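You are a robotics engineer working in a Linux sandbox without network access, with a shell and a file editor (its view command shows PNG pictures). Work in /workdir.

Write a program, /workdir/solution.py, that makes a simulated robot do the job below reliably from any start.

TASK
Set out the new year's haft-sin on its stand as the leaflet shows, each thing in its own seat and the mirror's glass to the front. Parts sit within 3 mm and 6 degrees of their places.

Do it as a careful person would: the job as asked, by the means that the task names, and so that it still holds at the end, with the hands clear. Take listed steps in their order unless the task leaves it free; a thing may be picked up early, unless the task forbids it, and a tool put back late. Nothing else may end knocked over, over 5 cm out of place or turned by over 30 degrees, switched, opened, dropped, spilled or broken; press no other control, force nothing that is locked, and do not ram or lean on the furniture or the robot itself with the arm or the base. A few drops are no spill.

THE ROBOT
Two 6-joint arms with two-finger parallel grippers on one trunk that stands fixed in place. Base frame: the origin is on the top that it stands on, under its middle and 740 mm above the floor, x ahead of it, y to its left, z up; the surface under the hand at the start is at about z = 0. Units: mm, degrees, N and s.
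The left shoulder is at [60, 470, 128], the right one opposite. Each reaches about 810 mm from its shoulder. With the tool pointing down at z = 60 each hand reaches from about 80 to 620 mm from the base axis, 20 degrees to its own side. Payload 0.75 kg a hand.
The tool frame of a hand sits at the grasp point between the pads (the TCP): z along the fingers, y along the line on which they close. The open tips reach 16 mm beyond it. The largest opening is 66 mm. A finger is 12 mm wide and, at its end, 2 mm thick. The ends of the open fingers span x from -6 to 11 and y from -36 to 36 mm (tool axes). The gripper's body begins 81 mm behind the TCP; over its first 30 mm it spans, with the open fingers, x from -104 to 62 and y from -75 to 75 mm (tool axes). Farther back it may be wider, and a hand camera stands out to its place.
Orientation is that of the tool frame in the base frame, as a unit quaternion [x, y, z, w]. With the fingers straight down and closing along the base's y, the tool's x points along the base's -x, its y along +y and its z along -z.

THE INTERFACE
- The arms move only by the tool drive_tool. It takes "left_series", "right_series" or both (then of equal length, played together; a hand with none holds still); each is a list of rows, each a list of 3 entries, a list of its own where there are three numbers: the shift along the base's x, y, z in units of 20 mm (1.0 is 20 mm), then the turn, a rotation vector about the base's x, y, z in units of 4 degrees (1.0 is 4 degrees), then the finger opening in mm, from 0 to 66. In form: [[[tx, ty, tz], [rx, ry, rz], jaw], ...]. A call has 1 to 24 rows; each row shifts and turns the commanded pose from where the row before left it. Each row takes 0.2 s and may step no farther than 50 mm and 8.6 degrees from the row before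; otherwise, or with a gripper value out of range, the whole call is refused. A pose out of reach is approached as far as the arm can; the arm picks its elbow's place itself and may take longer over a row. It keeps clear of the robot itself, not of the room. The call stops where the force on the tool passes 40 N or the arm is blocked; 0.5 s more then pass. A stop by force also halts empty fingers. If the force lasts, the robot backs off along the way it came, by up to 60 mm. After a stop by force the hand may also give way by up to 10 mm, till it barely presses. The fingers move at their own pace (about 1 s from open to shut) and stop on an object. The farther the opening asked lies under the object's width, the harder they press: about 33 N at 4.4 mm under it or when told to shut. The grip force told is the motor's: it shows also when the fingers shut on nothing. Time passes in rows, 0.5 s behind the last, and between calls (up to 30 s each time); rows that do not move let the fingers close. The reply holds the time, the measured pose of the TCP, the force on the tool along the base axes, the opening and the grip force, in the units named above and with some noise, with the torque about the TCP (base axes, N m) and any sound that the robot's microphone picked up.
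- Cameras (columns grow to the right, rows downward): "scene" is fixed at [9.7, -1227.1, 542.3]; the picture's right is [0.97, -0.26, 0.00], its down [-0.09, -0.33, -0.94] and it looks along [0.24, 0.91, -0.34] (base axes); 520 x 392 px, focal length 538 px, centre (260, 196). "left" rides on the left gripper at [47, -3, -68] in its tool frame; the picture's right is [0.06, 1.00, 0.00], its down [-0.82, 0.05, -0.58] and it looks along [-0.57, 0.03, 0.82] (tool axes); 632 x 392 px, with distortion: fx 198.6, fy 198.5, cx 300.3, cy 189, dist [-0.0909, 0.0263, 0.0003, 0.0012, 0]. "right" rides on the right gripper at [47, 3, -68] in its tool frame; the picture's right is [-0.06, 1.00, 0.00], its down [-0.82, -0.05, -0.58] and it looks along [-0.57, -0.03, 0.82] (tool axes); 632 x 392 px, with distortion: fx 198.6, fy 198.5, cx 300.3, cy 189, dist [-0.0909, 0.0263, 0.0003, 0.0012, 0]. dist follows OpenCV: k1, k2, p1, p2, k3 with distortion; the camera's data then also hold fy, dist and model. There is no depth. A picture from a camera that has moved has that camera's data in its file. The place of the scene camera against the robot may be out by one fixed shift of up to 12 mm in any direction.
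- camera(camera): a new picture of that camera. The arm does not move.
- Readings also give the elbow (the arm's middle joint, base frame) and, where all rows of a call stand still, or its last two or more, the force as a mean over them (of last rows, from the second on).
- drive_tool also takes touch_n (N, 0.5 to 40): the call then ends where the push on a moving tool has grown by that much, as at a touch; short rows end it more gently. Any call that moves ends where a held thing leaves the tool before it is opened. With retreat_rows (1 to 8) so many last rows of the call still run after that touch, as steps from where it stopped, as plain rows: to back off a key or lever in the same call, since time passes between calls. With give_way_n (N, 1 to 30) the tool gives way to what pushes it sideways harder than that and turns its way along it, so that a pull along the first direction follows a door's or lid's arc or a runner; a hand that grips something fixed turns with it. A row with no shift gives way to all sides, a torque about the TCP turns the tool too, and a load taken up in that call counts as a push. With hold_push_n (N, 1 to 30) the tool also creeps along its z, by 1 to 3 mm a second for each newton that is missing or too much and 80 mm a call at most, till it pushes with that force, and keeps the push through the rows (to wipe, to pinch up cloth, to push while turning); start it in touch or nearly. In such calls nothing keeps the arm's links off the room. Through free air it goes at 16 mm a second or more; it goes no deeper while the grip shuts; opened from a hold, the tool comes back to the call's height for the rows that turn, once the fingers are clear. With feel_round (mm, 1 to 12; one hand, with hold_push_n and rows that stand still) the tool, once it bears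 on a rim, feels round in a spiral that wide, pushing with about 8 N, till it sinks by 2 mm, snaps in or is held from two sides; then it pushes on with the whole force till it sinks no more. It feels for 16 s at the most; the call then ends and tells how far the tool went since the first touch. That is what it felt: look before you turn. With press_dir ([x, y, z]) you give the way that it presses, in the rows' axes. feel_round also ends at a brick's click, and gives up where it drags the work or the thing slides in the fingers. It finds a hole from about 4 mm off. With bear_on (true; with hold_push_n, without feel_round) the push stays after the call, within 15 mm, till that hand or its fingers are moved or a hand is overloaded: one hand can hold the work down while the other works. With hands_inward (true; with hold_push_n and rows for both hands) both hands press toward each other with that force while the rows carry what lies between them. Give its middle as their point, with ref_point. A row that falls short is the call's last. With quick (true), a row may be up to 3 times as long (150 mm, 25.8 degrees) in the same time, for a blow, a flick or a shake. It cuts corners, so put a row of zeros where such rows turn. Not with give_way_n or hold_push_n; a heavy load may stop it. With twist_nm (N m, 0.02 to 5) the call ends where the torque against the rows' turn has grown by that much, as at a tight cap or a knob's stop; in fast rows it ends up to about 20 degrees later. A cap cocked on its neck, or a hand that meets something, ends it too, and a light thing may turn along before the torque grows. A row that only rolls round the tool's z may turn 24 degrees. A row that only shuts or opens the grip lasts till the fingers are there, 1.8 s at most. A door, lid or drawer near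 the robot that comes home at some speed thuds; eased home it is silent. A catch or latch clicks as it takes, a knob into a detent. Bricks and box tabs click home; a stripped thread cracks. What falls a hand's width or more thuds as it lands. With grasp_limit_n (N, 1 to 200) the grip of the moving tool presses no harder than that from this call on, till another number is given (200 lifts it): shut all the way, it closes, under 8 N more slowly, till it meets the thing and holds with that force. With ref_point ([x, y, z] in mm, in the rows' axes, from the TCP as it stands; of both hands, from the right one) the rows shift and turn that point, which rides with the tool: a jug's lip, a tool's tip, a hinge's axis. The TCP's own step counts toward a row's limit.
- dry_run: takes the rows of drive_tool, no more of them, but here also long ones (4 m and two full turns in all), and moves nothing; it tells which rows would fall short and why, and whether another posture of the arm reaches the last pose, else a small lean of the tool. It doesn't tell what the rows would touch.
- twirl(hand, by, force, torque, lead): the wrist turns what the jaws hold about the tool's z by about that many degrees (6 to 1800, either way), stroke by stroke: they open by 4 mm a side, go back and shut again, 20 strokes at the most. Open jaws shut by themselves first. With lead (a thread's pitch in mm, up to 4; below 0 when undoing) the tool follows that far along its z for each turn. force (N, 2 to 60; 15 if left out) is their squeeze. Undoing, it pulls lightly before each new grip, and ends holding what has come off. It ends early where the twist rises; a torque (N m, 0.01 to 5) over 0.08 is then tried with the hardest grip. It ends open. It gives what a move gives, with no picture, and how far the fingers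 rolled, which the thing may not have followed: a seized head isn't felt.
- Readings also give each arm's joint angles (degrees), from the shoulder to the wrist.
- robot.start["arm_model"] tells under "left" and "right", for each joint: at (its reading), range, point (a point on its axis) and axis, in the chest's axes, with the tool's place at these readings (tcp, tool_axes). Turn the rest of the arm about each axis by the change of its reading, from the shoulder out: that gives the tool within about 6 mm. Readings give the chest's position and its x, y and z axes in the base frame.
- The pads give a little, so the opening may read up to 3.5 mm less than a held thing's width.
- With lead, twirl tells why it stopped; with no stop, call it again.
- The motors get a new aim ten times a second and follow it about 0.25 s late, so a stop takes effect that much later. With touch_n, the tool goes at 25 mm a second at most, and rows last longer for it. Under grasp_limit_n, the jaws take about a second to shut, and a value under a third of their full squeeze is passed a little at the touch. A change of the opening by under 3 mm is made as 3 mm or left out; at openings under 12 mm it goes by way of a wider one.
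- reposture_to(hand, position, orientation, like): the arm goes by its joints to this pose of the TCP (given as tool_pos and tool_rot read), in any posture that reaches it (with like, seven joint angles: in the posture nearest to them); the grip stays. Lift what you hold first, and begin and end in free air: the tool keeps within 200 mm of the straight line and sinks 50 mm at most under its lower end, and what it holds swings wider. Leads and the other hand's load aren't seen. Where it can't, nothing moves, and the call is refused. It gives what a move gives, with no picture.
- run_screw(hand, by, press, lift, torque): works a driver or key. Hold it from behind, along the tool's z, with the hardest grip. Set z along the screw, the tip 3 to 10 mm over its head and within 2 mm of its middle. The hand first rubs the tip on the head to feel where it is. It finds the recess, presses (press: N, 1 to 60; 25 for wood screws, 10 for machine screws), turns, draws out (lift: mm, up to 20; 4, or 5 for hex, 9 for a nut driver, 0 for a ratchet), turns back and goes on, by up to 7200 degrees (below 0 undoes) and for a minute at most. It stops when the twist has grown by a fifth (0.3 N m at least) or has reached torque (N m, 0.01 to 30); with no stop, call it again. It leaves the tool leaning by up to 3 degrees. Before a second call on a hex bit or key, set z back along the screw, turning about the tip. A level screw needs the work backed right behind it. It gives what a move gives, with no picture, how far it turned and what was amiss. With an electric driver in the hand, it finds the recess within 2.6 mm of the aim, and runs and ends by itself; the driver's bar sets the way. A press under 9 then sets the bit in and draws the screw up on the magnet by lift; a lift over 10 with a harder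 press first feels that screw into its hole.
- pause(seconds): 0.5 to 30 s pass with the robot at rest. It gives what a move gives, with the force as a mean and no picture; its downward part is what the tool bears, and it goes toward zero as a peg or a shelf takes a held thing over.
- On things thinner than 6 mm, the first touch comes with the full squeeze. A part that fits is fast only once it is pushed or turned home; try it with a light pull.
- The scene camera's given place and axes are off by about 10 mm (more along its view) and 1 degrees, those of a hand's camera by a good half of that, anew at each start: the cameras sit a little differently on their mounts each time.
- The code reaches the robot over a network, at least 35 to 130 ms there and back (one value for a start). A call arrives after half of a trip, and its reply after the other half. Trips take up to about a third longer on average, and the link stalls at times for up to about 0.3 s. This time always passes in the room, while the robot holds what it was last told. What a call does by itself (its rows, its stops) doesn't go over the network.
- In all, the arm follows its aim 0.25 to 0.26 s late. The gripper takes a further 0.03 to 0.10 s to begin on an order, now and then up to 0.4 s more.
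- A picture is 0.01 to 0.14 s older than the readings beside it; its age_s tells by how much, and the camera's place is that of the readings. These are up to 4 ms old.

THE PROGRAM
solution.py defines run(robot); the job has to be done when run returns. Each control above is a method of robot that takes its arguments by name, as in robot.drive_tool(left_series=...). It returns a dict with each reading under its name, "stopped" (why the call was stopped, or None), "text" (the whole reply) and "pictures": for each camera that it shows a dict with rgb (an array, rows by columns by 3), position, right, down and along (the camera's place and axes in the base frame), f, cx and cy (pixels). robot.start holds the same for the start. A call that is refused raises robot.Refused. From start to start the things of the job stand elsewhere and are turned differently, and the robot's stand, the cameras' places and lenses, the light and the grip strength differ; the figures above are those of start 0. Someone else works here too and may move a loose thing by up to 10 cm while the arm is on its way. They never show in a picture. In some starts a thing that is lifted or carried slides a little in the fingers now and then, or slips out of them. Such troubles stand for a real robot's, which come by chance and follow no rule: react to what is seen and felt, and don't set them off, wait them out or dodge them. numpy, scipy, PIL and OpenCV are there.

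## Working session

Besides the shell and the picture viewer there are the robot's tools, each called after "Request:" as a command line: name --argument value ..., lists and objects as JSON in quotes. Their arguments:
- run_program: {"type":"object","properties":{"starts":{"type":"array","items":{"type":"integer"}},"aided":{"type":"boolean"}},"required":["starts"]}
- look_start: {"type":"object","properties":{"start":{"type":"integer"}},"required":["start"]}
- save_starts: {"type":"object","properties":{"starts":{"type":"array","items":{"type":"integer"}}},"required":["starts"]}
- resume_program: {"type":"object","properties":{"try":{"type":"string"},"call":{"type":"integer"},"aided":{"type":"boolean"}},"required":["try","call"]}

Start 0 reads:
t: 0.0
left_tool_pos: [344.4, 75.0, 221.9]
left_tool_rot: [0.003, 1.0, 0.01, -0.007]
left_wrist_force: [0.2, -1.0, -0.4]
left_wrist_torque: [-0.01, 0.02, 0.01]
left_opening: 66.1
left_finger_force: 0.1
left_joint angles: [54.3, 29.0, 0.0, 49.4, 0.0, 102.9, 53.9]
left_elbow: [175.1, 309.9, 361.1]
right_tool_pos: [313.9, -161.9, 256.9]
right_tool_rot: [-0.004, 1.0, -0.007, -0.007]
right_wrist_force: [0.4, -0.1, 0.4]
right_wrist_torque: [0.01, -0.05, 0.02]
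right_opening: 66.1
right_finger_force: 0.0
right_joint angles: [50.5, 9.1, 0.0, 73.0, 0.1, 99.1, 50.0]
right_elbow: [128.1, -388.1, 415.1]
chest position: [0.1, 0.1, 128.1]
chest axes: [[1.0, 0.0004, 0.0], [-0.0004, 1.0, 0.0], [0.0, 0.0, 1.0]]
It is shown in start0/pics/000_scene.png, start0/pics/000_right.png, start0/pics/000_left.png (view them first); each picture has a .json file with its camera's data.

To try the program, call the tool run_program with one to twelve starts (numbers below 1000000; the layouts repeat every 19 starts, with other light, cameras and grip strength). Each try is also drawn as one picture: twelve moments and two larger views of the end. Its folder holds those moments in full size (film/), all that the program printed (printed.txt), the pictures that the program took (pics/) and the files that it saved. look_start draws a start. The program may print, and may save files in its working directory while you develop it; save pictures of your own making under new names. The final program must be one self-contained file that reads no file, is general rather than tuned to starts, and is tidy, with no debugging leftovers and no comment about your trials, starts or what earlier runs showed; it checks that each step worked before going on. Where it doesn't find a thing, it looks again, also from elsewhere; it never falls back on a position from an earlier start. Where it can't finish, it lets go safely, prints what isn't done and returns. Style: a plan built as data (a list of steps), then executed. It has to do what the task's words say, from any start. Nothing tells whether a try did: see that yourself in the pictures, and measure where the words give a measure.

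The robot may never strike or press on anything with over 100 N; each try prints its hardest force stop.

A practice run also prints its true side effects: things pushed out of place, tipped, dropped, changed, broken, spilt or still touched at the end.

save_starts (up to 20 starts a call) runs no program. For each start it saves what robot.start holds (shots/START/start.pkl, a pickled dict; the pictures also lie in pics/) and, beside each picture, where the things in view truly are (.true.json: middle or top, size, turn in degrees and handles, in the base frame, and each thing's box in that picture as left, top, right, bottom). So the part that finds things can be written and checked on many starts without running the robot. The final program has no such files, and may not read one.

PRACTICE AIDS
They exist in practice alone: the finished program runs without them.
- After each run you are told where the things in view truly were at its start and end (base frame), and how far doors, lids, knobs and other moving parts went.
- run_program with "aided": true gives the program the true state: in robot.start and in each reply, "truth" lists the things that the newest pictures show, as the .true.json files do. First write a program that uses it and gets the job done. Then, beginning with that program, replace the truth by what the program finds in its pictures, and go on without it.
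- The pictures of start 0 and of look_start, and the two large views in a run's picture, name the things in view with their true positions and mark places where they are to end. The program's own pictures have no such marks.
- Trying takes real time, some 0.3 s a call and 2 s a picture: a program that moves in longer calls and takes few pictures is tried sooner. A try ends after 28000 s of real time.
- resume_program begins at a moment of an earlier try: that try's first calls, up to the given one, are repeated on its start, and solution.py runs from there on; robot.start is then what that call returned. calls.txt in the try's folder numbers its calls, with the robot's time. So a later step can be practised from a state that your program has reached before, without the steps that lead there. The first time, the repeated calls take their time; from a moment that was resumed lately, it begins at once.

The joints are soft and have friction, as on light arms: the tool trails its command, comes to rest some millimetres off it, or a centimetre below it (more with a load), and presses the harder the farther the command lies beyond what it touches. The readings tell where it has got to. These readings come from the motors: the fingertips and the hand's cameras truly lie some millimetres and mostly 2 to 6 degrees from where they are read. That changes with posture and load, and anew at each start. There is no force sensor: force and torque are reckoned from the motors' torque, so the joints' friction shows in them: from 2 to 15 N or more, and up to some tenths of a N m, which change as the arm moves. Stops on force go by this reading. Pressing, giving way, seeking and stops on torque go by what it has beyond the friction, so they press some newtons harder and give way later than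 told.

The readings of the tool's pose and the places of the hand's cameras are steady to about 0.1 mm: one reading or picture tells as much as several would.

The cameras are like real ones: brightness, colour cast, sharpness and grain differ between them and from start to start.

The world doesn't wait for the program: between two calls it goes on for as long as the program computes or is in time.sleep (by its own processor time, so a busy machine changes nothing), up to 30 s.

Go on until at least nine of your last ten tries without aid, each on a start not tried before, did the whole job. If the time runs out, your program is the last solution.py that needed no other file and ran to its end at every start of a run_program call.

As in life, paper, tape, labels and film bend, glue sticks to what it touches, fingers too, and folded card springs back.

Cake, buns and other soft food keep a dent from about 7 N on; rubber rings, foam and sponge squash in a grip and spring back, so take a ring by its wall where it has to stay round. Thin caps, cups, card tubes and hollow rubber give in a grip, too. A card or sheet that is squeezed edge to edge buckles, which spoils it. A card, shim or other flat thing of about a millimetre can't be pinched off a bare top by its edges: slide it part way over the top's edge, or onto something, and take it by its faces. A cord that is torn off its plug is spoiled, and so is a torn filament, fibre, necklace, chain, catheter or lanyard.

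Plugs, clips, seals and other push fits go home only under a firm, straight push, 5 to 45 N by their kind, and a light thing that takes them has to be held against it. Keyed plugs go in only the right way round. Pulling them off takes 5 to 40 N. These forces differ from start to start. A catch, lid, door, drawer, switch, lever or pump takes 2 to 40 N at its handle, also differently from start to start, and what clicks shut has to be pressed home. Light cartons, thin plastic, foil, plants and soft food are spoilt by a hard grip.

```bash
cd /workdir && ls -laR . | head -50 && cat start0/pics/*.json && nproc && python3 -c "import numpy, scipy, cv2, PIL; print(numpy.__version__, scipy.__version__, cv2.__version__, PIL.__version__)"; python3 --version; pip list 2>/dev/null
```

```text
.:
total 16
drwxr-xr-x  4 agent agent 4096 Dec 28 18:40 .
drwxr-xr-x 22 root  root  4096 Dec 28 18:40 ..
drwxr-xr-x  2 agent agent 4096 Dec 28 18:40 pics
drwxr-xr-x  3 agent agent 4096 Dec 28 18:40 start0

./pics:
total 8
drwxr-xr-x 2 agent agent 4096 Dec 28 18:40 .
drwxr-xr-x 4 agent agent 4096 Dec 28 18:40 ..

./start0:
total 12
drwxr-xr-x 3 agent agent 4096 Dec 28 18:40 .
drwxr-xr-x 4 agent agent 4096 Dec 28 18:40 ..
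drwxr-xr-x 2 agent agent 4096 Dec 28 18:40 pics

./start0/pics:
total 1140
drwxr-xr-x 2 agent agent   4096 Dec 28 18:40 .
drwxr-xr-x 3 agent agent   4096 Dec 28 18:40 ..
-rw-r--r-- 1 agent agent    272 Jan  1  1970 000_left.json
-rw-r--r-- 1 agent agent 362674 Jan  1  1970 000_left.png
-rw-r--r-- 1 agent agent    275 Jan  1  1970 000_right.json
-rw-r--r-- 1 agent agent 396243 Jan  1  1970 000_right.png
-rw-r--r-- 1 agent agent    191 Jan  1  1970 000_scene.json
-rw-r--r-- 1 agent agent 383853 Jan  1  1970 000_scene.png
{"position": [298.1, 70.2, 291.2], "right": [-0.0558, 0.9982, 0.0202], "down": [0.8241, 0.0347, 0.5654], "along": [0.5637, 0.0482, -0.8245], "f": 198.6, "cx": 300.3, "cy": 189.0, "fy": 198.5, "dist": [-0.0909, 0.0263, 0.0003, 0.0012, 0], "model": "radial", "age_s": 0.026}{"position": [267.4, -158.1, 327.3], "right": [0.0508, 0.9986, -0.0143], "down": [0.8243, -0.0338, 0.5652], "along": [0.564, -0.0405, -0.8248], "f": 198.6, "cx": 300.3, "cy": 189.0, "fy": 198.5, "dist": [-0.0909, 0.0263, 0.0003, 0.0012, 0], "model": "radial", "age_s": 0.019}{"position": [9.7, -1227.1, 542.3], "right": [0.966, -0.2585, 0.0], "down": [-0.0882, -0.3295, -0.94], "along": [0.243, 0.9081, -0.3411], "f": 538.5, "cx": 260.0, "cy": 196.0, "age_s": 0.045}2
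2.3.5 1.16.1 4.12.0 12.3.0
Python 3.13.15
```

View /workdir/start0/pics/000_scene.png

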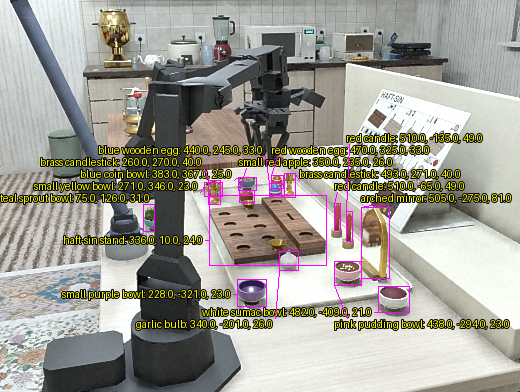

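View /workdir/start0/pics/000_right.png

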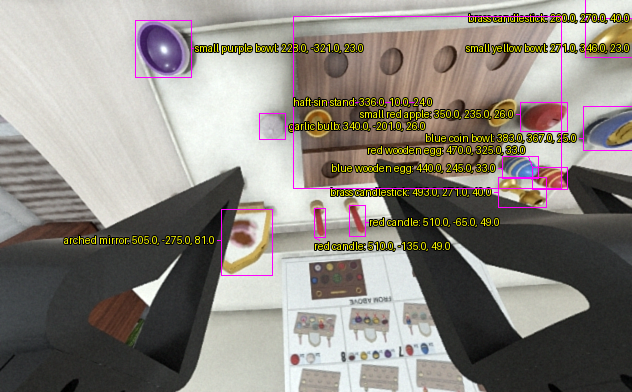

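View /workdir/start0/pics/000_left.png

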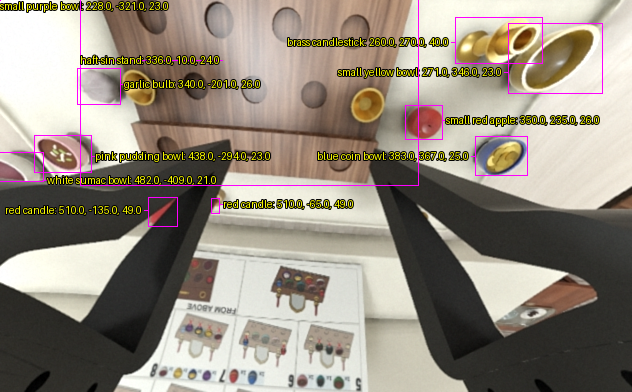

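Request:
save_starts --starts '[0,1,2,3,4,5,6,7,8,9,10,11,12,13,14,15,16,17,18]'

```text
shots/0: start.pkl, pics/000_scene.true.json, pics/000_right.true.json, pics/000_left.true.json
shots/1: start.pkl, pics/000_scene.true.json, pics/000_right.true.json, pics/000_left.true.json
shots/2: start.pkl, pics/000_scene.true.json, pics/000_right.true.json, pics/000_left.true.json
shots/3: start.pkl, pics/000_scene.true.json, pics/000_right.true.json, pics/000_left.true.json
shots/4: start.pkl, pics/000_scene.true.json, pics/000_right.true.json, pics/000_left.true.json
shots/5: start.pkl, pics/000_scene.true.json, pics/000_right.true.json, pics/000_left.true.json
shots/6: start.pkl, pics/000_scene.true.json, pics/000_right.true.json, pics/000_left.true.json
shots/7: start.pkl, pics/000_scene.true.json, pics/000_right.true.json, pics/000_left.true.json
shots/8: start.pkl, pics/000_scene.true.json, pics/000_right.true.json, pics/000_left.true.json
shots/9: start.pkl, pics/000_scene.true.json, pics/000_right.true.json, pics/000_left.true.json
shots/10: start.pkl, pics/000_scene.true.json, pics/000_right.true.json, pics/000_left.true.json
shots/11: start.pkl, pics/000_scene.true.json, pics/000_right.true.json, pics/000_left.true.json
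shots/12: start.pkl, pics/000_scene.true.json, pics/000_right.true.json, pics/000_left.true.json
shots/13: start.pkl, pics/000_scene.true.json, pics/000_right.true.json, pics/000_left.true.json
shots/14: start.pkl, pics/000_scene.true.json, pics/000_right.true.json, pics/000_left.true.json
shots/15: start.pkl, pics/000_scene.true.json, pics/000_right.true.json, pics/000_left.true.json
shots/16: start.pkl, pics/000_scene.true.json, pics/000_right.true.json, pics/000_left.true.json
shots/17: start.pkl, pics/000_scene.true.json, pics/000_right.true.json, pics/000_left.true.json
shots/18: start.pkl, pics/000_scene.true.json, pics/000_right.true.json, pics/000_left.true.json
```

Request:
look_start --start 1

```text
t: 0.0
left_tool_pos: [349.9, 229.3, 223.6]
left_tool_rot: [0.001, 1.0, 0.007, -0.008]
left_wrist_force: [-1.0, 0.4, 0.9]
left_wrist_torque: [-0.03, -0.02, 0.01]
left_opening: 65.9
left_finger_force: 0.1
left_joint angles: [39.7, 4.1, 0.0, 85.8, 0.0, 91.3, 39.6]
left_elbow: [121.9, 417.9, 422.9]
right_tool_pos: [338.0, -97.4, 222.2]
right_tool_rot: [-0.004, 1.0, -0.008, -0.006]
right_wrist_force: [0.6, -1.0, -0.6]
right_wrist_torque: [-0.01, -0.01, 0.0]
right_opening: 65.9
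right_finger_force: 0.0
right_joint angles: [53.3, 22.9, 0.0, 59.4, 0.0, 98.9, 52.7]
right_elbow: [162.9, -332.9, 381.0]
chest position: [0.0, -0.1, 127.9]
chest axes: [[1.0, 0.0004, 0.0], [-0.0004, 1.0, 0.0], [0.0, 0.0, 1.0]]
pictures: runs/002_start1/pics/000_scene.png, runs/002_start1/pics/000_right.png, runs/002_start1/pics/000_left.png
```

```bash
cd /workdir && ls shots/0 shots/0/pics runs/*/ && for c in scene left right; do echo $c; cat shots/0/pics/000_$c.true.json; echo; done; python3 -c "
import pickle
d=pickle.load(open('shots/0/start.pkl','rb'))
for k,v in d.items():
    if k!='pictures': print(k,':',v)
for k,v in d['pictures'].items():
    print(k,{a:(b if a!='rgb' else b.shape) for a,b in v.items()})
"
```

```text
runs/002_start1/:
pics

shots/0:
pics
start.pkl

shots/0/pics:
000_left.json
000_left.png
000_left.true.json
000_right.json
000_right.png
000_right.true.json
000_scene.json
000_scene.png
000_scene.true.json
scene
{"time_s": 0.0, "things": [{"name": "white sumac bowl", "centre": [482.0, -409.0, 21.0], "size": [57.0, 57.0, 41.0], "yaw": 33.0, "tilt": 0, "foot_top_z": [0.0, 41.0], "box": [378, 286, 409, 312]}, {"name": "small yellow bowl", "centre": [271.0, 346.0, 23.0], "size": [57.0, 54.0, 34.0], "yaw": -84.0, "tilt": 0, "foot_top_z": [6.0, 40.0], "box": [204, 182, 222, 196]}, {"name": "blue coin bowl", "centre": [383.0, 367.0, 25.0], "size": [57.0, 57.0, 37.0], "yaw": -141.0, "tilt": 0, "foot_top_z": [6.0, 43.0], "box": [238, 177, 256, 190]}, {"name": "small purple bowl", "centre": [228.0, -321.0, 23.0], "size": [57.0, 54.0, 34.0], "yaw": 35.0, "tilt": 0, "foot_top_z": [6.0, 40.0], "box": [237, 279, 266, 306]}, {"name": "pink pudding bowl", "centre": [438.0, -294.0, 23.0], "size": [57.0, 57.0, 34.0], "yaw": 80.0, "tilt": 0, "foot_top_z": [6.0, 40.0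], "box": [334, 261, 361, 285]}, {"name": "teal sprout bowl", "centre": [75.0, 126.0, 31.0], "size": [57.0, 57.0, 62.0], "yaw": -129.0, "tilt": 0, "foot_top_z": [0.0, 62.0], "box": [143, 204, 154, 231]}, {"name": "small red apple", "centre": [350.0, 235.0, 26.0], "size": [43.0, 43.0, 39.0], "yaw": -90.0, "tilt": 0, "foot_top_z": [6.0, 45.0], "box": [239, 190, 254, 202]}, {"name": "garlic bulb", "centre": [340.0, -201.0, 26.0], "size": [41.0, 41.0, 40.0], "yaw": 34.0, "tilt": 0, "foot_top_z": [6.0, 46.0], "box": [279, 251, 298, 270]}, {"name": "red wooden egg", "centre": [470.0, 325.0, 33.0], "size": [38.0, 38.0, 48.0], "yaw": -90.0, "tilt": 0, "foot_top_z": [9.0, 57.0], "box": [271, 175, 283, 188]}, {"name": "blue wooden egg", "centre": [440.0, 245.0, 33.0], "size": [38.0, 38.0, 48.0], "yaw": -90.0, "tilt": 0, "foot_top_z": [9.0, 57.0], "box": [269, 183, 281, 197]}, {"name": "arched mirror", "centre": [505.0, -275.0, 81.0], "size": [100.0, 12.0, 150.0], "yaw": -90.0, "tilt": 0, "foot_top_z": [6.0, 156.0], "box": [361, 207, 389, 278]}, {"name": "brass candlestick", "centre": [260.0, 270.0, 40.0], "size": [34.0, 34.0, 67.0], "yaw": 117.0, "tilt": 0, "foot_top_z": [6.0, 73.0], "box": [208, 180, 220, 204]}, {"name": "red candle", "centre": [510.0, -65.0, 49.0], "size": [13.0, 13.0, 86.0], "yaw": -90.0, "tilt": 0, "foot_top_z": [6.0, 92.0], "box": [334, 203, 340, 230]}, {"name": "brass candlestick", "centre": [493.0, 271.0, 40.0], "size": [34.0, 34.0, 67.0], "yaw": -91.0, "tilt": 0, "foot_top_z": [6.0, 73.0], "box": [284, 173, 295, 197]}, {"name": "red candle", "centre": [510.0, -135.0, 49.0], "size": [13.0, 13.0, 86.0], "yaw": -90.0, "tilt": 0, "foot_top_z": [6.0, 92.0], "box": [346, 211, 352, 241]}, {"name": "haft-sin stand", "centre": [336.0, 10.0, 24.0], "size": [336.0, 216.0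, 35.0], "yaw": -90.0, "tilt": 0, "foot_top_z": [6.0, 41.0], "box": [209, 195, 326, 265]}]}
left
{"time_s": 0.0, "things": [{"name": "white sumac bowl", "centre": [482.0, -409.0, 21.0], "size": [57.0, 57.0, 41.0], "yaw": 33.0, "tilt": 0, "foot_top_z": [0.0, 41.0], "box": [-28, 152, 43, 181]}, {"name": "small yellow bowl", "centre": [271.0, 346.0, 23.0], "size": [57.0, 54.0, 34.0], "yaw": -84.0, "tilt": 0, "foot_top_z": [6.0, 40.0], "box": [508, 23, 602, 93]}, {"name": "blue coin bowl", "centre": [383.0, 367.0, 25.0], "size": [57.0, 57.0, 37.0], "yaw": -141.0, "tilt": 0, "foot_top_z": [6.0, 43.0], "box": [475, 136, 527, 175]}, {"name": "small purple bowl", "centre": [228.0, -321.0, 23.0], "size": [57.0, 54.0, 34.0], "yaw": 35.0, "tilt": 0, "foot_top_z": [6.0, 40.0], "box": [-188, -112, -117, -63]}, {"name": "pink pudding bowl", "centre": [438.0, -294.0, 23.0], "size": [57.0, 57.0, 34.0], "yaw": 80.0, "tilt": 0, "foot_top_z": [6.0, 40.0], "box": [34, 135, 91, 172]}, {"name": "teal sprout bowl", "centre": [75.0, 126.0, 31.0], "size": [57.0, 57.0, 62.0], "yaw": -129.0, "tilt": 0, "foot_top_z": [0.0, 62.0]}, {"name": "small red apple", "centre": [350.0, 235.0, 26.0], "size": [43.0, 43.0, 39.0], "yaw": -90.0, "tilt": 0, "foot_top_z": [6.0, 45.0], "box": [405, 105, 442, 139]}, {"name": "garlic bulb", "centre": [340.0, -201.0, 26.0], "size": [41.0, 41.0, 40.0], "yaw": 34.0, "tilt": 0, "foot_top_z": [6.0, 46.0], "box": [77, 68, 120, 104]}, {"name": "red wooden egg", "centre": [470.0, 325.0, 33.0], "size": [38.0, 38.0, 48.0], "yaw": -90.0, "tilt": 0, "foot_top_z": [9.0, 57.0]}, {"name": "blue wooden egg", "centre": [440.0, 245.0, 33.0], "size": [38.0, 38.0, 48.0], "yaw": -90.0, "tilt": 0, "foot_top_z": [9.0, 57.0]}, {"name": "arched mirror", "centre": [505.0, -275.0, 81.0], "size":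 [100.0, 12.0, 150.0], "yaw": -90.0, "tilt": 0, "foot_top_z": [6.0, 156.0]}, {"name": "brass candlestick", "centre": [260.0, 270.0, 40.0], "size": [34.0, 34.0, 67.0], "yaw": 117.0, "tilt": 0, "foot_top_z": [6.0, 73.0], "box": [455, 17, 542, 63]}, {"name": "red candle", "centre": [510.0, -65.0, 49.0], "size": [13.0, 13.0, 86.0], "yaw": -90.0, "tilt": 0, "foot_top_z": [6.0, 92.0], "box": [211, 198, 219, 213]}, {"name": "brass candlestick", "centre": [493.0, 271.0, 40.0], "size": [34.0, 34.0, 67.0], "yaw": -91.0, "tilt": 0, "foot_top_z": [6.0, 73.0]}, {"name": "red candle", "centre": [510.0, -135.0, 49.0], "size": [13.0, 13.0, 86.0], "yaw": -90.0, "tilt": 0, "foot_top_z": [6.0, 92.0], "box": [148, 197, 177, 226]}, {"name": "haft-sin stand", "centre": [336.0, 10.0, 24.0], "size": [336.0, 216.0, 35.0], "yaw": -90.0, "tilt": 0, "foot_top_z": [6.0, 41.0], "box": [80, -39, 418, 185]}]}
right
{"time_s": 0.0, "things": [{"name": "white sumac bowl", "centre": [482.0, -409.0, 21.0], "size": [57.0, 57.0, 41.0], "yaw": 33.0, "tilt": 0, "foot_top_z": [0.0, 41.0]}, {"name": "small yellow bowl", "centre": [271.0, 346.0, 23.0], "size": [57.0, 54.0, 34.0], "yaw": -84.0, "tilt": 0, "foot_top_z": [6.0, 40.0], "box": [650, 25, 736, 66]}, {"name": "blue coin bowl", "centre": [383.0, 367.0, 25.0], "size": [57.0, 57.0, 37.0], "yaw": -141.0, "tilt": 0, "foot_top_z": [6.0, 43.0], "box": [583, 106, 675, 150]}, {"name": "small purple bowl", "centre": [228.0, -321.0, 23.0], "size": [57.0, 54.0, 34.0], "yaw": 35.0, "tilt": 0, "foot_top_z": [6.0, 40.0], "box": [135, 20, 191, 77]}, {"name": "pink pudding bowl", "centre": [438.0, -294.0, 23.0], "size": [57.0, 57.0, 34.0], "yaw": 80.0, "tilt": 0, "foot_top_z": [6.0, 40.0]}, {"name": "teal sprout bowl", "centre": [75.0, 126.0, 31.0], "size": [57.0, 57.0, 62.0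], "yaw": -129.0, "tilt": 0, "foot_top_z": [0.0, 62.0]}, {"name": "small red apple", "centre": [350.0, 235.0, 26.0], "size": [43.0, 43.0, 39.0], "yaw": -90.0, "tilt": 0, "foot_top_z": [6.0, 45.0], "box": [520, 102, 567, 131]}, {"name": "garlic bulb", "centre": [340.0, -201.0, 26.0], "size": [41.0, 41.0, 40.0], "yaw": 34.0, "tilt": 0, "foot_top_z": [6.0, 46.0], "box": [259, 113, 285, 139]}, {"name": "red wooden egg", "centre": [470.0, 325.0, 33.0], "size": [38.0, 38.0, 48.0], "yaw": -90.0, "tilt": 0, "foot_top_z": [9.0, 57.0], "box": [532, 167, 567, 189]}, {"name": "blue wooden egg", "centre": [440.0, 245.0, 33.0], "size": [38.0, 38.0, 48.0], "yaw": -90.0, "tilt": 0, "foot_top_z": [9.0, 57.0], "box": [502, 156, 538, 178]}, {"name": "arched mirror", "centre": [505.0, -275.0, 81.0], "size": [100.0, 12.0, 150.0], "yaw": -90.0, "tilt": 0, "foot_top_z": [6.0, 156.0], "box": [221, 209, 272, 275]}, {"name": "brass candlestick", "centre": [260.0, 270.0, 40.0], "size": [34.0, 34.0, 67.0], "yaw": 117.0, "tilt": 0, "foot_top_z": [6.0, 73.0], "box": [585, -16, 751, 57]}, {"name": "red candle", "centre": [510.0, -65.0, 49.0], "size": [13.0, 13.0, 86.0], "yaw": -90.0, "tilt": 0, "foot_top_z": [6.0, 92.0], "box": [349, 205, 365, 236]}, {"name": "brass candlestick", "centre": [493.0, 271.0, 40.0], "size": [34.0, 34.0, 67.0], "yaw": -91.0, "tilt": 0, "foot_top_z": [6.0, 73.0], "box": [498, 177, 546, 207]}, {"name": "red candle", "centre": [510.0, -135.0, 49.0], "size": [13.0, 13.0, 86.0], "yaw": -90.0, "tilt": 0, "foot_top_z": [6.0, 92.0], "box": [314, 208, 325, 237]}, {"name": "haft-sin stand", "centre": [336.0, 10.0, 24.0], "size": [336.0, 216.0, 35.0], "yaw": -90.0, "tilt": 0, "foot_top_z": [6.0, 41.0], "box": [293, 16, 561, 188]}]}
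stopped : None
text : t: 0.0
left_tool_pos: [344.4, 75.0, 221.9]
left_tool_rot: [0.003, 1.0, 0.01, -0.007]
left_wrist_force: [0.2, -1.0, -0.4]
left_wrist_torque: [-0.01, 0.02, 0.01]
left_opening: 66.1
left_finger_force: 0.1
left_joint angles: [54.3, 29.0, 0.0, 49.4, 0.0, 102.9, 53.9]
left_elbow: [175.1, 309.9, 361.1]
right_tool_pos: [313.9, -161.9, 256.9]
right_tool_rot: [-0.004, 1.0, -0.007, -0.007]
right_wrist_force: [0.4, -0.1, 0.4]
right_wrist_torque: [0.01, -0.05, 0.02]
right_opening: 66.1
right_finger_force: 0.0
right_joint angles: [50.5, 9.1, 0.0, 73.0, 0.1, 99.1, 50.0]
right_elbow: [128.1, -388.1, 415.1]
chest position: [0.1, 0.1, 128.1]
chest axes: [[1.0, 0.0004, 0.0], [-0.0004, 1.0, 0.0], [0.0, 0.0, 1.0]]
t : 0.0
left_tool_pos : [344.4, 75.0, 221.9]
left_tool_rot : [0.003, 1.0, 0.01, -0.007]
left_wrist_force : [0.2, -1.0, -0.4]
left_wrist_torque : [-0.01, 0.02, 0.01]
left_opening : 66.1
left_finger_force : 0.1
left_joint angles : [54.3, 29.0, 0.0, 49.4, 0.0, 102.9, 53.9]
left_elbow : [175.1, 309.9, 361.1]
right_tool_pos : [313.9, -161.9, 256.9]
right_tool_rot : [-0.004, 1.0, -0.007, -0.007]
right_wrist_force : [0.4, -0.1, 0.4]
right_wrist_torque : [0.01, -0.05, 0.02]
right_opening : 66.1
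right_finger_force : 0.0
right_joint angles : [50.5, 9.1, 0.0, 73.0, 0.1, 99.1, 50.0]
right_elbow : [128.1, -388.1, 415.1]
chest position : [0.1, 0.1, 128.1]
chest axes : [[1.0, 0.0004, 0.0], [-0.0004, 1.0, 0.0], [0.0, 0.0, 1.0]]
arm_model : {'left': {'at': [54.27, 29.04, 0.01, 49.42, 0.01, 102.91, 53.91], 'range': [[-175.0, 175.0], [-104.0, 70.0], [0.0, 0.0], [2.0, 178.0], [-175.0, 175.0], [-105.0, 126.0], [-175.0, 175.0]], 'point': [[60.0, 470.0, -48.0], [60.0, 470.0, 0.0], [60.0, 470.0, 0.0], [175.5, 309.5, 233.4], [289.9, 150.4, 273.4], [347.1, 70.9, 293.4], [345.6, 72.9, 188.7]], 'axis': [[0.0, 0.0, -1.0], [0.8118, 0.584, 0.0], [0.0, 0.0, 0.0], [0.8118, 0.584, 0.0], [-0.5722, 0.7954, -0.2], [0.8118, 0.584, -0.0002], [0.0142, -0.0194, 0.9997]], 'slides': [False, False, False, False, False, False, False], 'tcp': [344.3, 74.8, 93.7], 'tool_axes': [[-0.9999, 0.0054, 0.0135], [0.0057, 0.9998, 0.0193], [-0.0134, 0.0194, -0.9997]]}, 'right': {'at': [50.5, 9.06, 0.0, 72.96, 0.1, 99.09, 50.05], 'range': [[-175.0, 175.0], [-104.0, 70.0], [0.0, 0.0], [2.0, 178.0], [-175.0, 175.0], [-105.0, 126.0], [-175.0, 175.0]], 'point': [[60.0, -470.0, -48.0], [60.0, -470.0, 0.0], [60.0, -470.0, 0.0], [127.5, -388.2, 286.9], [253.5, -235.3, 314.6], [316.5, -158.9, 328.5], [315.0, -160.4, 223.8]], 'axis': [[0.0, 0.0, 1.0], [-0.7716, 0.6361, 0.0], [0.0, 0.0, 0.0], [-0.7716, 0.6361, 0.0], [0.63, 0.7641, 0.1387], [-0.7717, 0.6359, 0.0018], [-0.0138, -0.014, -0.9998]], 'slides': [False, False, False, False, False, False, False], 'tcp': [313.8, -161.7, 128.8], 'tool_axes': [[-0.9999, -0.0072, 0.0131], [-0.0074, 0.9999, -0.0139], [-0.013, -0.0139, -0.9998]]}}
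scene {'position': array([    9.7, -1227.1,   542.3]), 'right': array([ 0.966 , -0.2585,  0.    ]), 'down': array([-0.0882, -0.3295, -0.94  ]), 'along': array([ 0.243 ,  0.9081, -0.3411]), 'f': 538.5, 'cx': 260.0, 'cy': 196.0, 'age_s': 0.045, 'rgb': (392, 520, 3)}
right {'position': array([ 267.4, -158.1,  327.3]), 'right': array([ 0.0508,  0.9986, -0.0143]), 'down': array([ 0.8243, -0.0338,  0.5652]), 'along': array([ 0.564 , -0.0405, -0.8248]), 'f': 198.6, 'cx': 300.3, 'cy': 189.0, 'fy': 198.5, 'dist': array([-0.0909,  0.0263,  0.0003,  0.0012,  0.    ]), 'model': 'radial', 'age_s': 0.019, 'rgb': (392, 632, 3)}
left {'position': array([298.1,  70.2, 291.2]), 'right': array([-0.0558,  0.9982,  0.0202]), 'down': array([0.8241, 0.0347, 0.5654]), 'along': array([ 0.5637,  0.0482, -0.8245]), 'f': 198.6, 'cx': 300.3, 'cy': 189.0, 'fy': 198.5, 'dist': array([-0.0909,  0.0263,  0.0003,  0.0012,  0.    ]), 'model': 'radial', 'age_s': 0.026, 'rgb': (392, 632, 3)}
```

View /workdir/runs/002_start1/pics/000_scene.png

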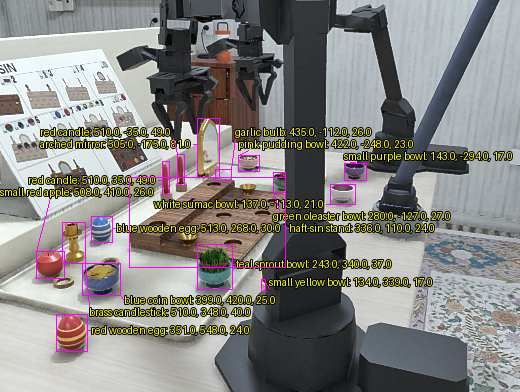

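```bash
cd /workdir && cat > tab.py <<'E'
import json,pickle,numpy as np
for s in range(19):
    th={}
    for c in ['scene','left','right']:
        for t in json.load(open(f'shots/{s}/pics/000_{c}.true.json'))['things']:
            k=(t['name'],tuple(t['centre']))
            th.setdefault(k,dict(t,cams=''))
            if 'box' in t: th[k]['cams']+=c[0]
    d=pickle.load(open(f'shots/{s}/start.pkl','rb'))
    print('=====',s,'scene',d['pictures']['scene']['position'],d['pictures']['scene']['rgb'].shape,d['pictures']['scene']['f'],'L',d['left_tool_pos'],'R',d['right_tool_pos'],d['pictures']['left']['f'],d['pictures']['left']['rgb'].shape, 'chest',d['chest position'], d['arm_model']['left']['point'][1])
    for k in sorted(th):
        t=th[k]; print('  %-22s'%t['name'],[int(a) for a in t['centre']],[int(a) for a in t['size']],int(t['yaw']),t['tilt'],int(t['foot_top_z'][0]),t['cams'], {a:b for a,b in t.items() if a not in ('name','centre','size','yaw','tilt','foot_top_z','box','cams')} or '')
E
python3 tab.py > tab.txt; head -150 tab.txt
```

```text
===== 0 scene [    9.7 -1227.1   542.3] (392, 520, 3) 538.5 L [344.4, 75.0, 221.9] R [313.9, -161.9, 256.9] 198.6 (392, 632, 3) chest [0.1, 0.1, 128.1] [60.0, 470.0, 0.0]
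  arched mirror          [505, -275, 81] [100, 12, 150] -90 0 6 sr 
  blue coin bowl         [383, 367, 25] [57, 57, 37] -141 0 6 slr 
  blue wooden egg        [440, 245, 33] [38, 38, 48] -90 0 9 sr 
  brass candlestick      [260, 270, 40] [34, 34, 67] 117 0 6 slr 
  brass candlestick      [493, 271, 40] [34, 34, 67] -91 0 6 sr 
  garlic bulb            [340, -201, 26] [41, 41, 40] 34 0 6 slr 
  haft-sin stand         [336, 10, 24] [336, 216, 35] -90 0 6 slr 
  pink pudding bowl      [438, -294, 23] [57, 57, 34] 80 0 6 sl 
  red candle             [510, -135, 49] [13, 13, 86] -90 0 6 slr 
  red candle             [510, -65, 49] [13, 13, 86] -90 0 6 slr 
  red wooden egg         [470, 325, 33] [38, 38, 48] -90 0 9 sr 
  small purple bowl      [228, -321, 23] [57, 54, 34] 35 0 6 slr 
  small red apple        [350, 235, 26] [43, 43, 39] -90 0 6 slr 
  small yellow bowl      [271, 346, 23] [57, 54, 34] -84 0 6 slr 
  teal sprout bowl       [75, 126, 31] [57, 57, 62] -129 0 0 s 
  white sumac bowl       [482, -409, 21] [57, 57, 41] 33 0 0 sl 
===== 1 scene [-84.1 997.7 441.1] (392, 520, 3) 517.1 L [349.9, 229.3, 223.6] R [338.0, -97.4, 222.2] 198.6 (392, 632, 3) chest [0.0, -0.1, 127.9] [60.0, 470.0, 0.0]
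  arched mirror          [505, -175, 81] [100, 12, 150] -90 0 6 slr 
  blue coin bowl         [399, 420, 25] [57, 57, 37] -115 0 6 slr 
  blue wooden egg        [513, 268, 30] [38, 38, 48] 124 0 6 slr 
  brass candlestick      [510, 348, 40] [34, 34, 67] 8 0 6 slr 
  garlic bulb            [435, -112, 26] [41, 41, 40] -90 0 6 slr 
  green oleaster bowl    [280, -127, 27] [57, 57, 42] 137 0 6 slr 
  haft-sin stand         [336, 110, 24] [336, 216, 35] -90 0 6 slr 
  pink pudding bowl      [422, -248, 23] [57, 57, 34] -175 0 6 slr 
  red candle             [510, -35, 49] [13, 13, 86] -90 0 6 sr 
  red candle             [510, 35, 49] [13, 13, 86] -90 0 6 s 
  red wooden egg         [351, 548, 24] [38, 38, 48] 155 0 0 sl 
  small purple bowl      [143, -294, 17] [57, 54, 34] 154 0 0 s 
  small red apple        [508, 410, 26] [43, 43, 39] 113 0 6 sr 
  small yellow bowl      [134, 339, 17] [57, 54, 34] -120 0 0 s 
  teal sprout bowl       [243, 340, 37] [57, 57, 62] 58 0 6 sl 
  white sumac bowl       [137, -113, 21] [57, 57, 41] -33 0 0 s 
===== 2 scene [-302.5 -582.3  544.3] (392, 520, 3) 494.4 L [338.2, 100.7, 222.0] R [304.6, -178.1, 243.9] 198.6 (392, 632, 3) chest [0.1, 0.0, 128.0] [60.0, 470.0, 0.0]
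  arched mirror          [505, -275, 81] [100, 12, 150] -90 0 6 slr 
  blue coin bowl         [520, 318, 25] [57, 57, 37] -43 0 6 s 
  blue wooden egg        [486, 5, 30] [38, 38, 48] 2 0 6 sl 
  brass candlestick      [410, 342, 40] [34, 34, 67] -8 0 6 slr 
  brass candlestick      [489, 222, 40] [34, 34, 67] 33 0 6 slr 
  garlic bulb            [437, -278, 26] [41, 41, 40] 113 0 6 slr 
  green oleaster bowl    [187, -326, 23] [57, 57, 42] -11 8 -3 sr 
  pink pudding bowl      [346, -220, 23] [57, 57, 34] -46 0 6 slr 
  red candle             [510, -135, 49] [13, 13, 86] -90 0 6 sr 
  red candle             [510, -65, 49] [13, 13, 86] -90 0 6 sr 
  red wooden egg         [483, 459, 24] [38, 38, 48] 30 0 0 slr 
  small purple bowl      [336, -323, 23] [57, 54, 34] -128 0 6 slr 
  small red apple        [320, 308, 26] [43, 43, 39] -6 0 6 slr 
  small yellow bowl      [340, 451, 17] [57, 54, 34] 28 0 0 sl 
  teal sprout bowl       [228, 351, 37] [57, 57, 62] 120 0 6 sl 
  white sumac bowl       [146, -101, 21] [57, 57, 41] -30 0 0 sr 
===== 3 scene [ -792.5 -1798.9  1044.4] (392, 520, 3) 538.5 L [321.2, 147.0, 223.3] R [332.2, -118.7, 222.9] 198.6 (392, 632, 3) chest [0.1, 0.1, 128.0] [60.0, 470.0, 0.0]
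  arched mirror          [505, -275, 81] [100, 12, 150] -90 0 6 sr 
  blue coin bowl         [505, 88, 25] [57, 57, 37] 179 0 6 sl 
  blue wooden egg        [440, 245, 33] [38, 38, 48] -90 0 9 slr 
  brass candlestick      [279, 268, 40] [34, 34, 67] 47 0 6 slr 
  brass candlestick      [523, 312, 40] [34, 34, 67] -7 0 6 slr 
  garlic bulb            [448, -249, 26] [41, 41, 40] 76 0 6 slr 
  green oleaster bowl    [355, -215, 27] [57, 57, 42] -90 0 6 slr 
  pink pudding bowl      [432, -429, 17] [57, 57, 34] -85 0 0 slr 
  red candle             [510, -135, 49] [13, 13, 86] -90 0 6 sr 
  red candle             [510, -65, 49] [13, 13, 86] -90 0 6 sr 
  red wooden egg         [470, 325, 33] [38, 38, 48] -90 0 9 sr 
  small purple bowl      [142, -72, 17] [57, 54, 34] -89 0 0 s 
  small red apple        [396, 357, 26] [43, 43, 39] 6 0 6 slr 
  small yellow bowl      [282, 361, 23] [57, 54, 34] -80 0 6 sl 
  teal sprout bowl       [152, 349, 31] [57, 57, 62] 76 0 0 s 
  white sumac bowl       [67, -180, 21] [57, 57, 41] -114 0 0 s 
===== 4 scene [  5.9 907.4 482.7] (392, 520, 3) 455.1 L [337.4, 103.0, 222.5] R [313.0, -163.5, 261.6] 198.6 (392, 632, 3) chest [0.0, -0.1, 127.8] [60.0, 470.0, 0.0]
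  arched mirror          [505, -225, 81] [100, 12, 150] -90 0 6 sr 
  blue coin bowl         [523, 402, 25] [57, 57, 37] -101 0 6 sl 
  blue wooden egg        [440, 295, 33] [38, 38, 48] -90 0 9 sr 
  brass candlestick      [328, 319, 40] [34, 34, 67] -100 0 6 slr 
  brass candlestick      [494, 111, 40] [34, 34, 67] -176 0 6 sl 
  garlic bulb            [500, 52, 26] [41, 41, 40] -97 0 6 sl 
  green oleaster bowl    [338, -150, 27] [57, 57, 42] -178 0 6 slr 
  pink pudding bowl      [420, -203, 23] [57, 57, 34] 107 0 6 slr 
  red candle             [510, -85, 49] [13, 13, 86] -90 0 6 sr 
  red candle             [510, -15, 49] [13, 13, 86] -90 0 6 sl 
  red wooden egg         [504, 277, 30] [38, 38, 48] 127 0 6 slr 
  small purple bowl      [86, -225, 17] [57, 54, 34] 131 0 0 s 
  small red apple        [431, 411, 26] [43, 43, 39] -133 0 6 slr 
  small yellow bowl      [306, 389, 23] [57, 54, 34] -164 0 6 slr 
  teal sprout bowl       [177, 111, 31] [57, 57, 62] -91 0 0 slr 
  white sumac bowl       [462, -371, 21] [57, 57, 41] -69 0 0 slr 
===== 5 scene [ 101.5 -829.3  428.8] (392, 520, 3) 467.6 L [281.2, 216.0, 297.3] R [275.1, -83.8, 260.3] 198.6 (392, 632, 3) chest [0.1, -0.0, 128.1] [60.0, 470.0, 0.0]
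  arched mirror          [505, -175, 81] [100, 12, 150] -90 0 6 slr 
  blue coin bowl         [248, 330, 25] [57, 57, 37] 116 0 6 slr 
  blue wooden egg        [339, 326, 30] [38, 38, 48] -147 0 6 slr 
  brass candlestick      [485, 135, 40] [34, 34, 67] -54 0 6 sl 
  brass candlestick      [533, 390, 40] [34, 34, 67] 139 0 6 sl 
  garlic bulb            [256, -156, 26] [41, 41, 40] -79 0 6 slr 
  green oleaster bowl    [370, -358, 21] [57, 57, 42] 96 0 0 slr 
  pink pudding bowl      [383, -199, 23] [57, 57, 34] 70 0 6 slr 
  red candle             [510, -35, 49] [13, 13, 86] -90 0 6 sr 
  red candle             [510, 35, 49] [13, 13, 86] -90 0 6 slr 
  red wooden egg         [367, 424, 30] [38, 38, 48] 27 0 6 slr 
  small purple bowl      [136, -160, 17] [57, 54, 34] -132 0 0 slr 
  small red apple        [118, 282, 20] [43, 43, 39] 117 0 0 sl 
  small yellow bowl      [290, 427, 23] [57, 54, 34] -11 0 6 slr 
  teal sprout bowl       [372, 568, 31] [57, 57, 62] -53 0 0 sl 
  white sumac bowl       [109, 28, 21] [57, 57, 41] -105 0 0 s 
===== 6 scene [ 51.6 925.5 558.9] (392, 520, 3) 462.2 L [301.5, 184.0, 249.9] R [344.4, -68.4, 221.6] 198.6 (392, 632, 3) chest [-0.0, -0.0, 128.0] [60.0, 470.0, 0.0]
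  arched mirror          [505, -225, 81] [100, 12, 150] -90 0 6 sr 
  blue coin bowl         [356, 416, 25] [57, 57, 37] 40 0 6 slr 
  blue wooden egg        [322, 308, 30] [38, 38, 48] -84 0 6 slr 
  brass candlestick      [396, 519, 34] [34, 34, 67] -100 0 0 sl 
  brass candlestick      [532, 86, 40] [34, 34, 67] 105 0 6 sl 
  garlic bulb            [412, -250, 26] [41, 41, 40] -1 0 6 slr 
  green oleaster bowl    [355, -165, 27] [57, 57, 42] -90 0 6 slr 
  haft-sin stand         [336, 60, 24] [336, 216, 35] -90 0 6 slr 
  pink pudding bowl      [312, -381, 17] [57, 57, 34] -15 0 0 slr 
  red candle             [510, -85, 49] [13, 13, 86] -90 0 6 sr 
  red candle             [510, -15, 49] [13, 13, 86] -90 0 6 sr 
  red wooden egg         [470, 375, 33] [38, 38, 48] -90 0 9 sr 
  small purple bowl      [53, -219, 17] [57, 54, 34] -48 0 0 s 
  small yellow bowl      [265, 380, 23] [57, 54, 34] -90 0 6 sl 
  teal sprout bowl       [117, 290, 31] [57, 57, 62] 40 0 0 s 
  white sumac bowl       [129, -31, 21] [57, 57, 41] 2 0 0 s 
===== 7 scene [ -501.4 -1372.2   646.6] (392, 520, 3) 538.5 L [343.5, 79.9, 222.3] R [321.0, -144.5, 223.2] 198.6 (392, 632, 3) chest [-0.1, -0.2, 128.0] [60.0, 470.0, 0.0]
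  arched mirror          [505, -275, 81] [100, 12, 150] -90 0 6 sr 
  blue coin bowl         [363, 424, 19] [57, 57, 37] 176 0 0 sl 
  blue wooden egg        [257, 241, 30] [38, 38, 48] 98 0 6 slr 
  brass candlestick      [494, 108, 40] [34, 34, 67] -147 0 6 sl 
  brass candlestick      [526, 18, 40] [34, 34, 67] 28 0 6 sl 
  garlic bulb            [419, -243, 26] [41, 41, 40] 75 0 6 slr 
  green oleaster bowl    [115, -12, 21] [57, 57, 42] 78 0 0 s 
  pink pudding bowl      [373, -336, 23] [57, 57, 34] 144 0 6 slr 
  red candle             [510, -135, 49] [13, 13, 86] -90 0 6 slr 
  red candle             [510, -65, 49] [13, 13, 86] -90 0 6 sr 
  red wooden egg         [410, 308, 30] [38, 38, 48] 162 0 6 slr 
  small purple bowl      [107, -190, 17] [57, 54, 34] -172 0 0 s 
  small red apple        [341, 271, 26] [43, 43, 39] 14 0 6 slr 
  small yellow bowl      [161, 333, 17] [57, 54, 34] -28 0 0 s 
  teal sprout bowl       [126, 109, 31] [57, 57, 62] -24 0 0 s 
  white sumac bowl       [329, -232, 27] [57, 57, 41] 12 0 6 slr 
===== 8 scene [  60.2 -829.7  373.1] (392, 520, 3) 538.5 L [331.1, 123.4, 253.5] R [319.1, -150.5, 223.0] 198.6 (392, 632, 3) chest [-0.0, -0.0, 127.9] [60.0, 470.0, 0.0]
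  arched mirror          [505, -275, 81] [100, 12, 150] -90 0 6 slr 
  blue coin bowl         [158, 331, 19] [57, 57, 37] -73 0 0 s 
  blue wooden egg        [301, 339, 30] [38, 38, 48] 79 0 6 slr 
  brass candlestick      [443, 463, 34] [34, 34, 67] 179 0 0 slr 
  brass candlestick      [512, 7, 40] [34, 34, 67] -149 0 6 slr 
  garlic bulb            [426, -216, 26] [41, 41, 40] -135 0 6 slr 
  green oleaster bowl    [355, -215, 27] [57, 57, 42] -90 0 6 slr 
  haft-sin stand         [336, 10, 24] [336, 216, 35] -90 0 6 slr 
  pink pudding bowl      [246, -211, 23] [57, 57, 34] -26 0 6 slr 
  red candle             [510, -135, 49] [13, 13, 86] -90 0 6 slr 
  red candle             [510, -65, 49] [13, 13, 86] -90 0 6 sr 
  red wooden egg         [337, 223, 30] [38, 38, 48] 132 0 6 slr 
  small purple bowl      [324, -388, 19] [57, 54, 34] 147 8 -3 slr 
```

```bash
cd /workdir && mkdir -p v && python3 -c "
import pickle,numpy as np,cv2
ims=[]
for s in range(19):
    d=pickle.load(open(f'shots/{s}/start.pkl','rb'))
    im=d['pictures']['scene']['rgb'].copy()
    im=cv2.resize(im,(520,392))
    cv2.putText(im,str(s),(5,25),0,1,(255,0,0),2)
    ims.append(im)
ims.append(ims[0]*0)
ims+= [ims[0]*0]*4
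for k in range(2):
    cv2.imwrite(f'v/sc{k}.png',np.vstack([np.hstack(ims[k*12+i*3:k*12+i*3+3]) for i in range(4 if k==0 else 3)])[:,:,::-1])
"
```

```text
(no output)
```

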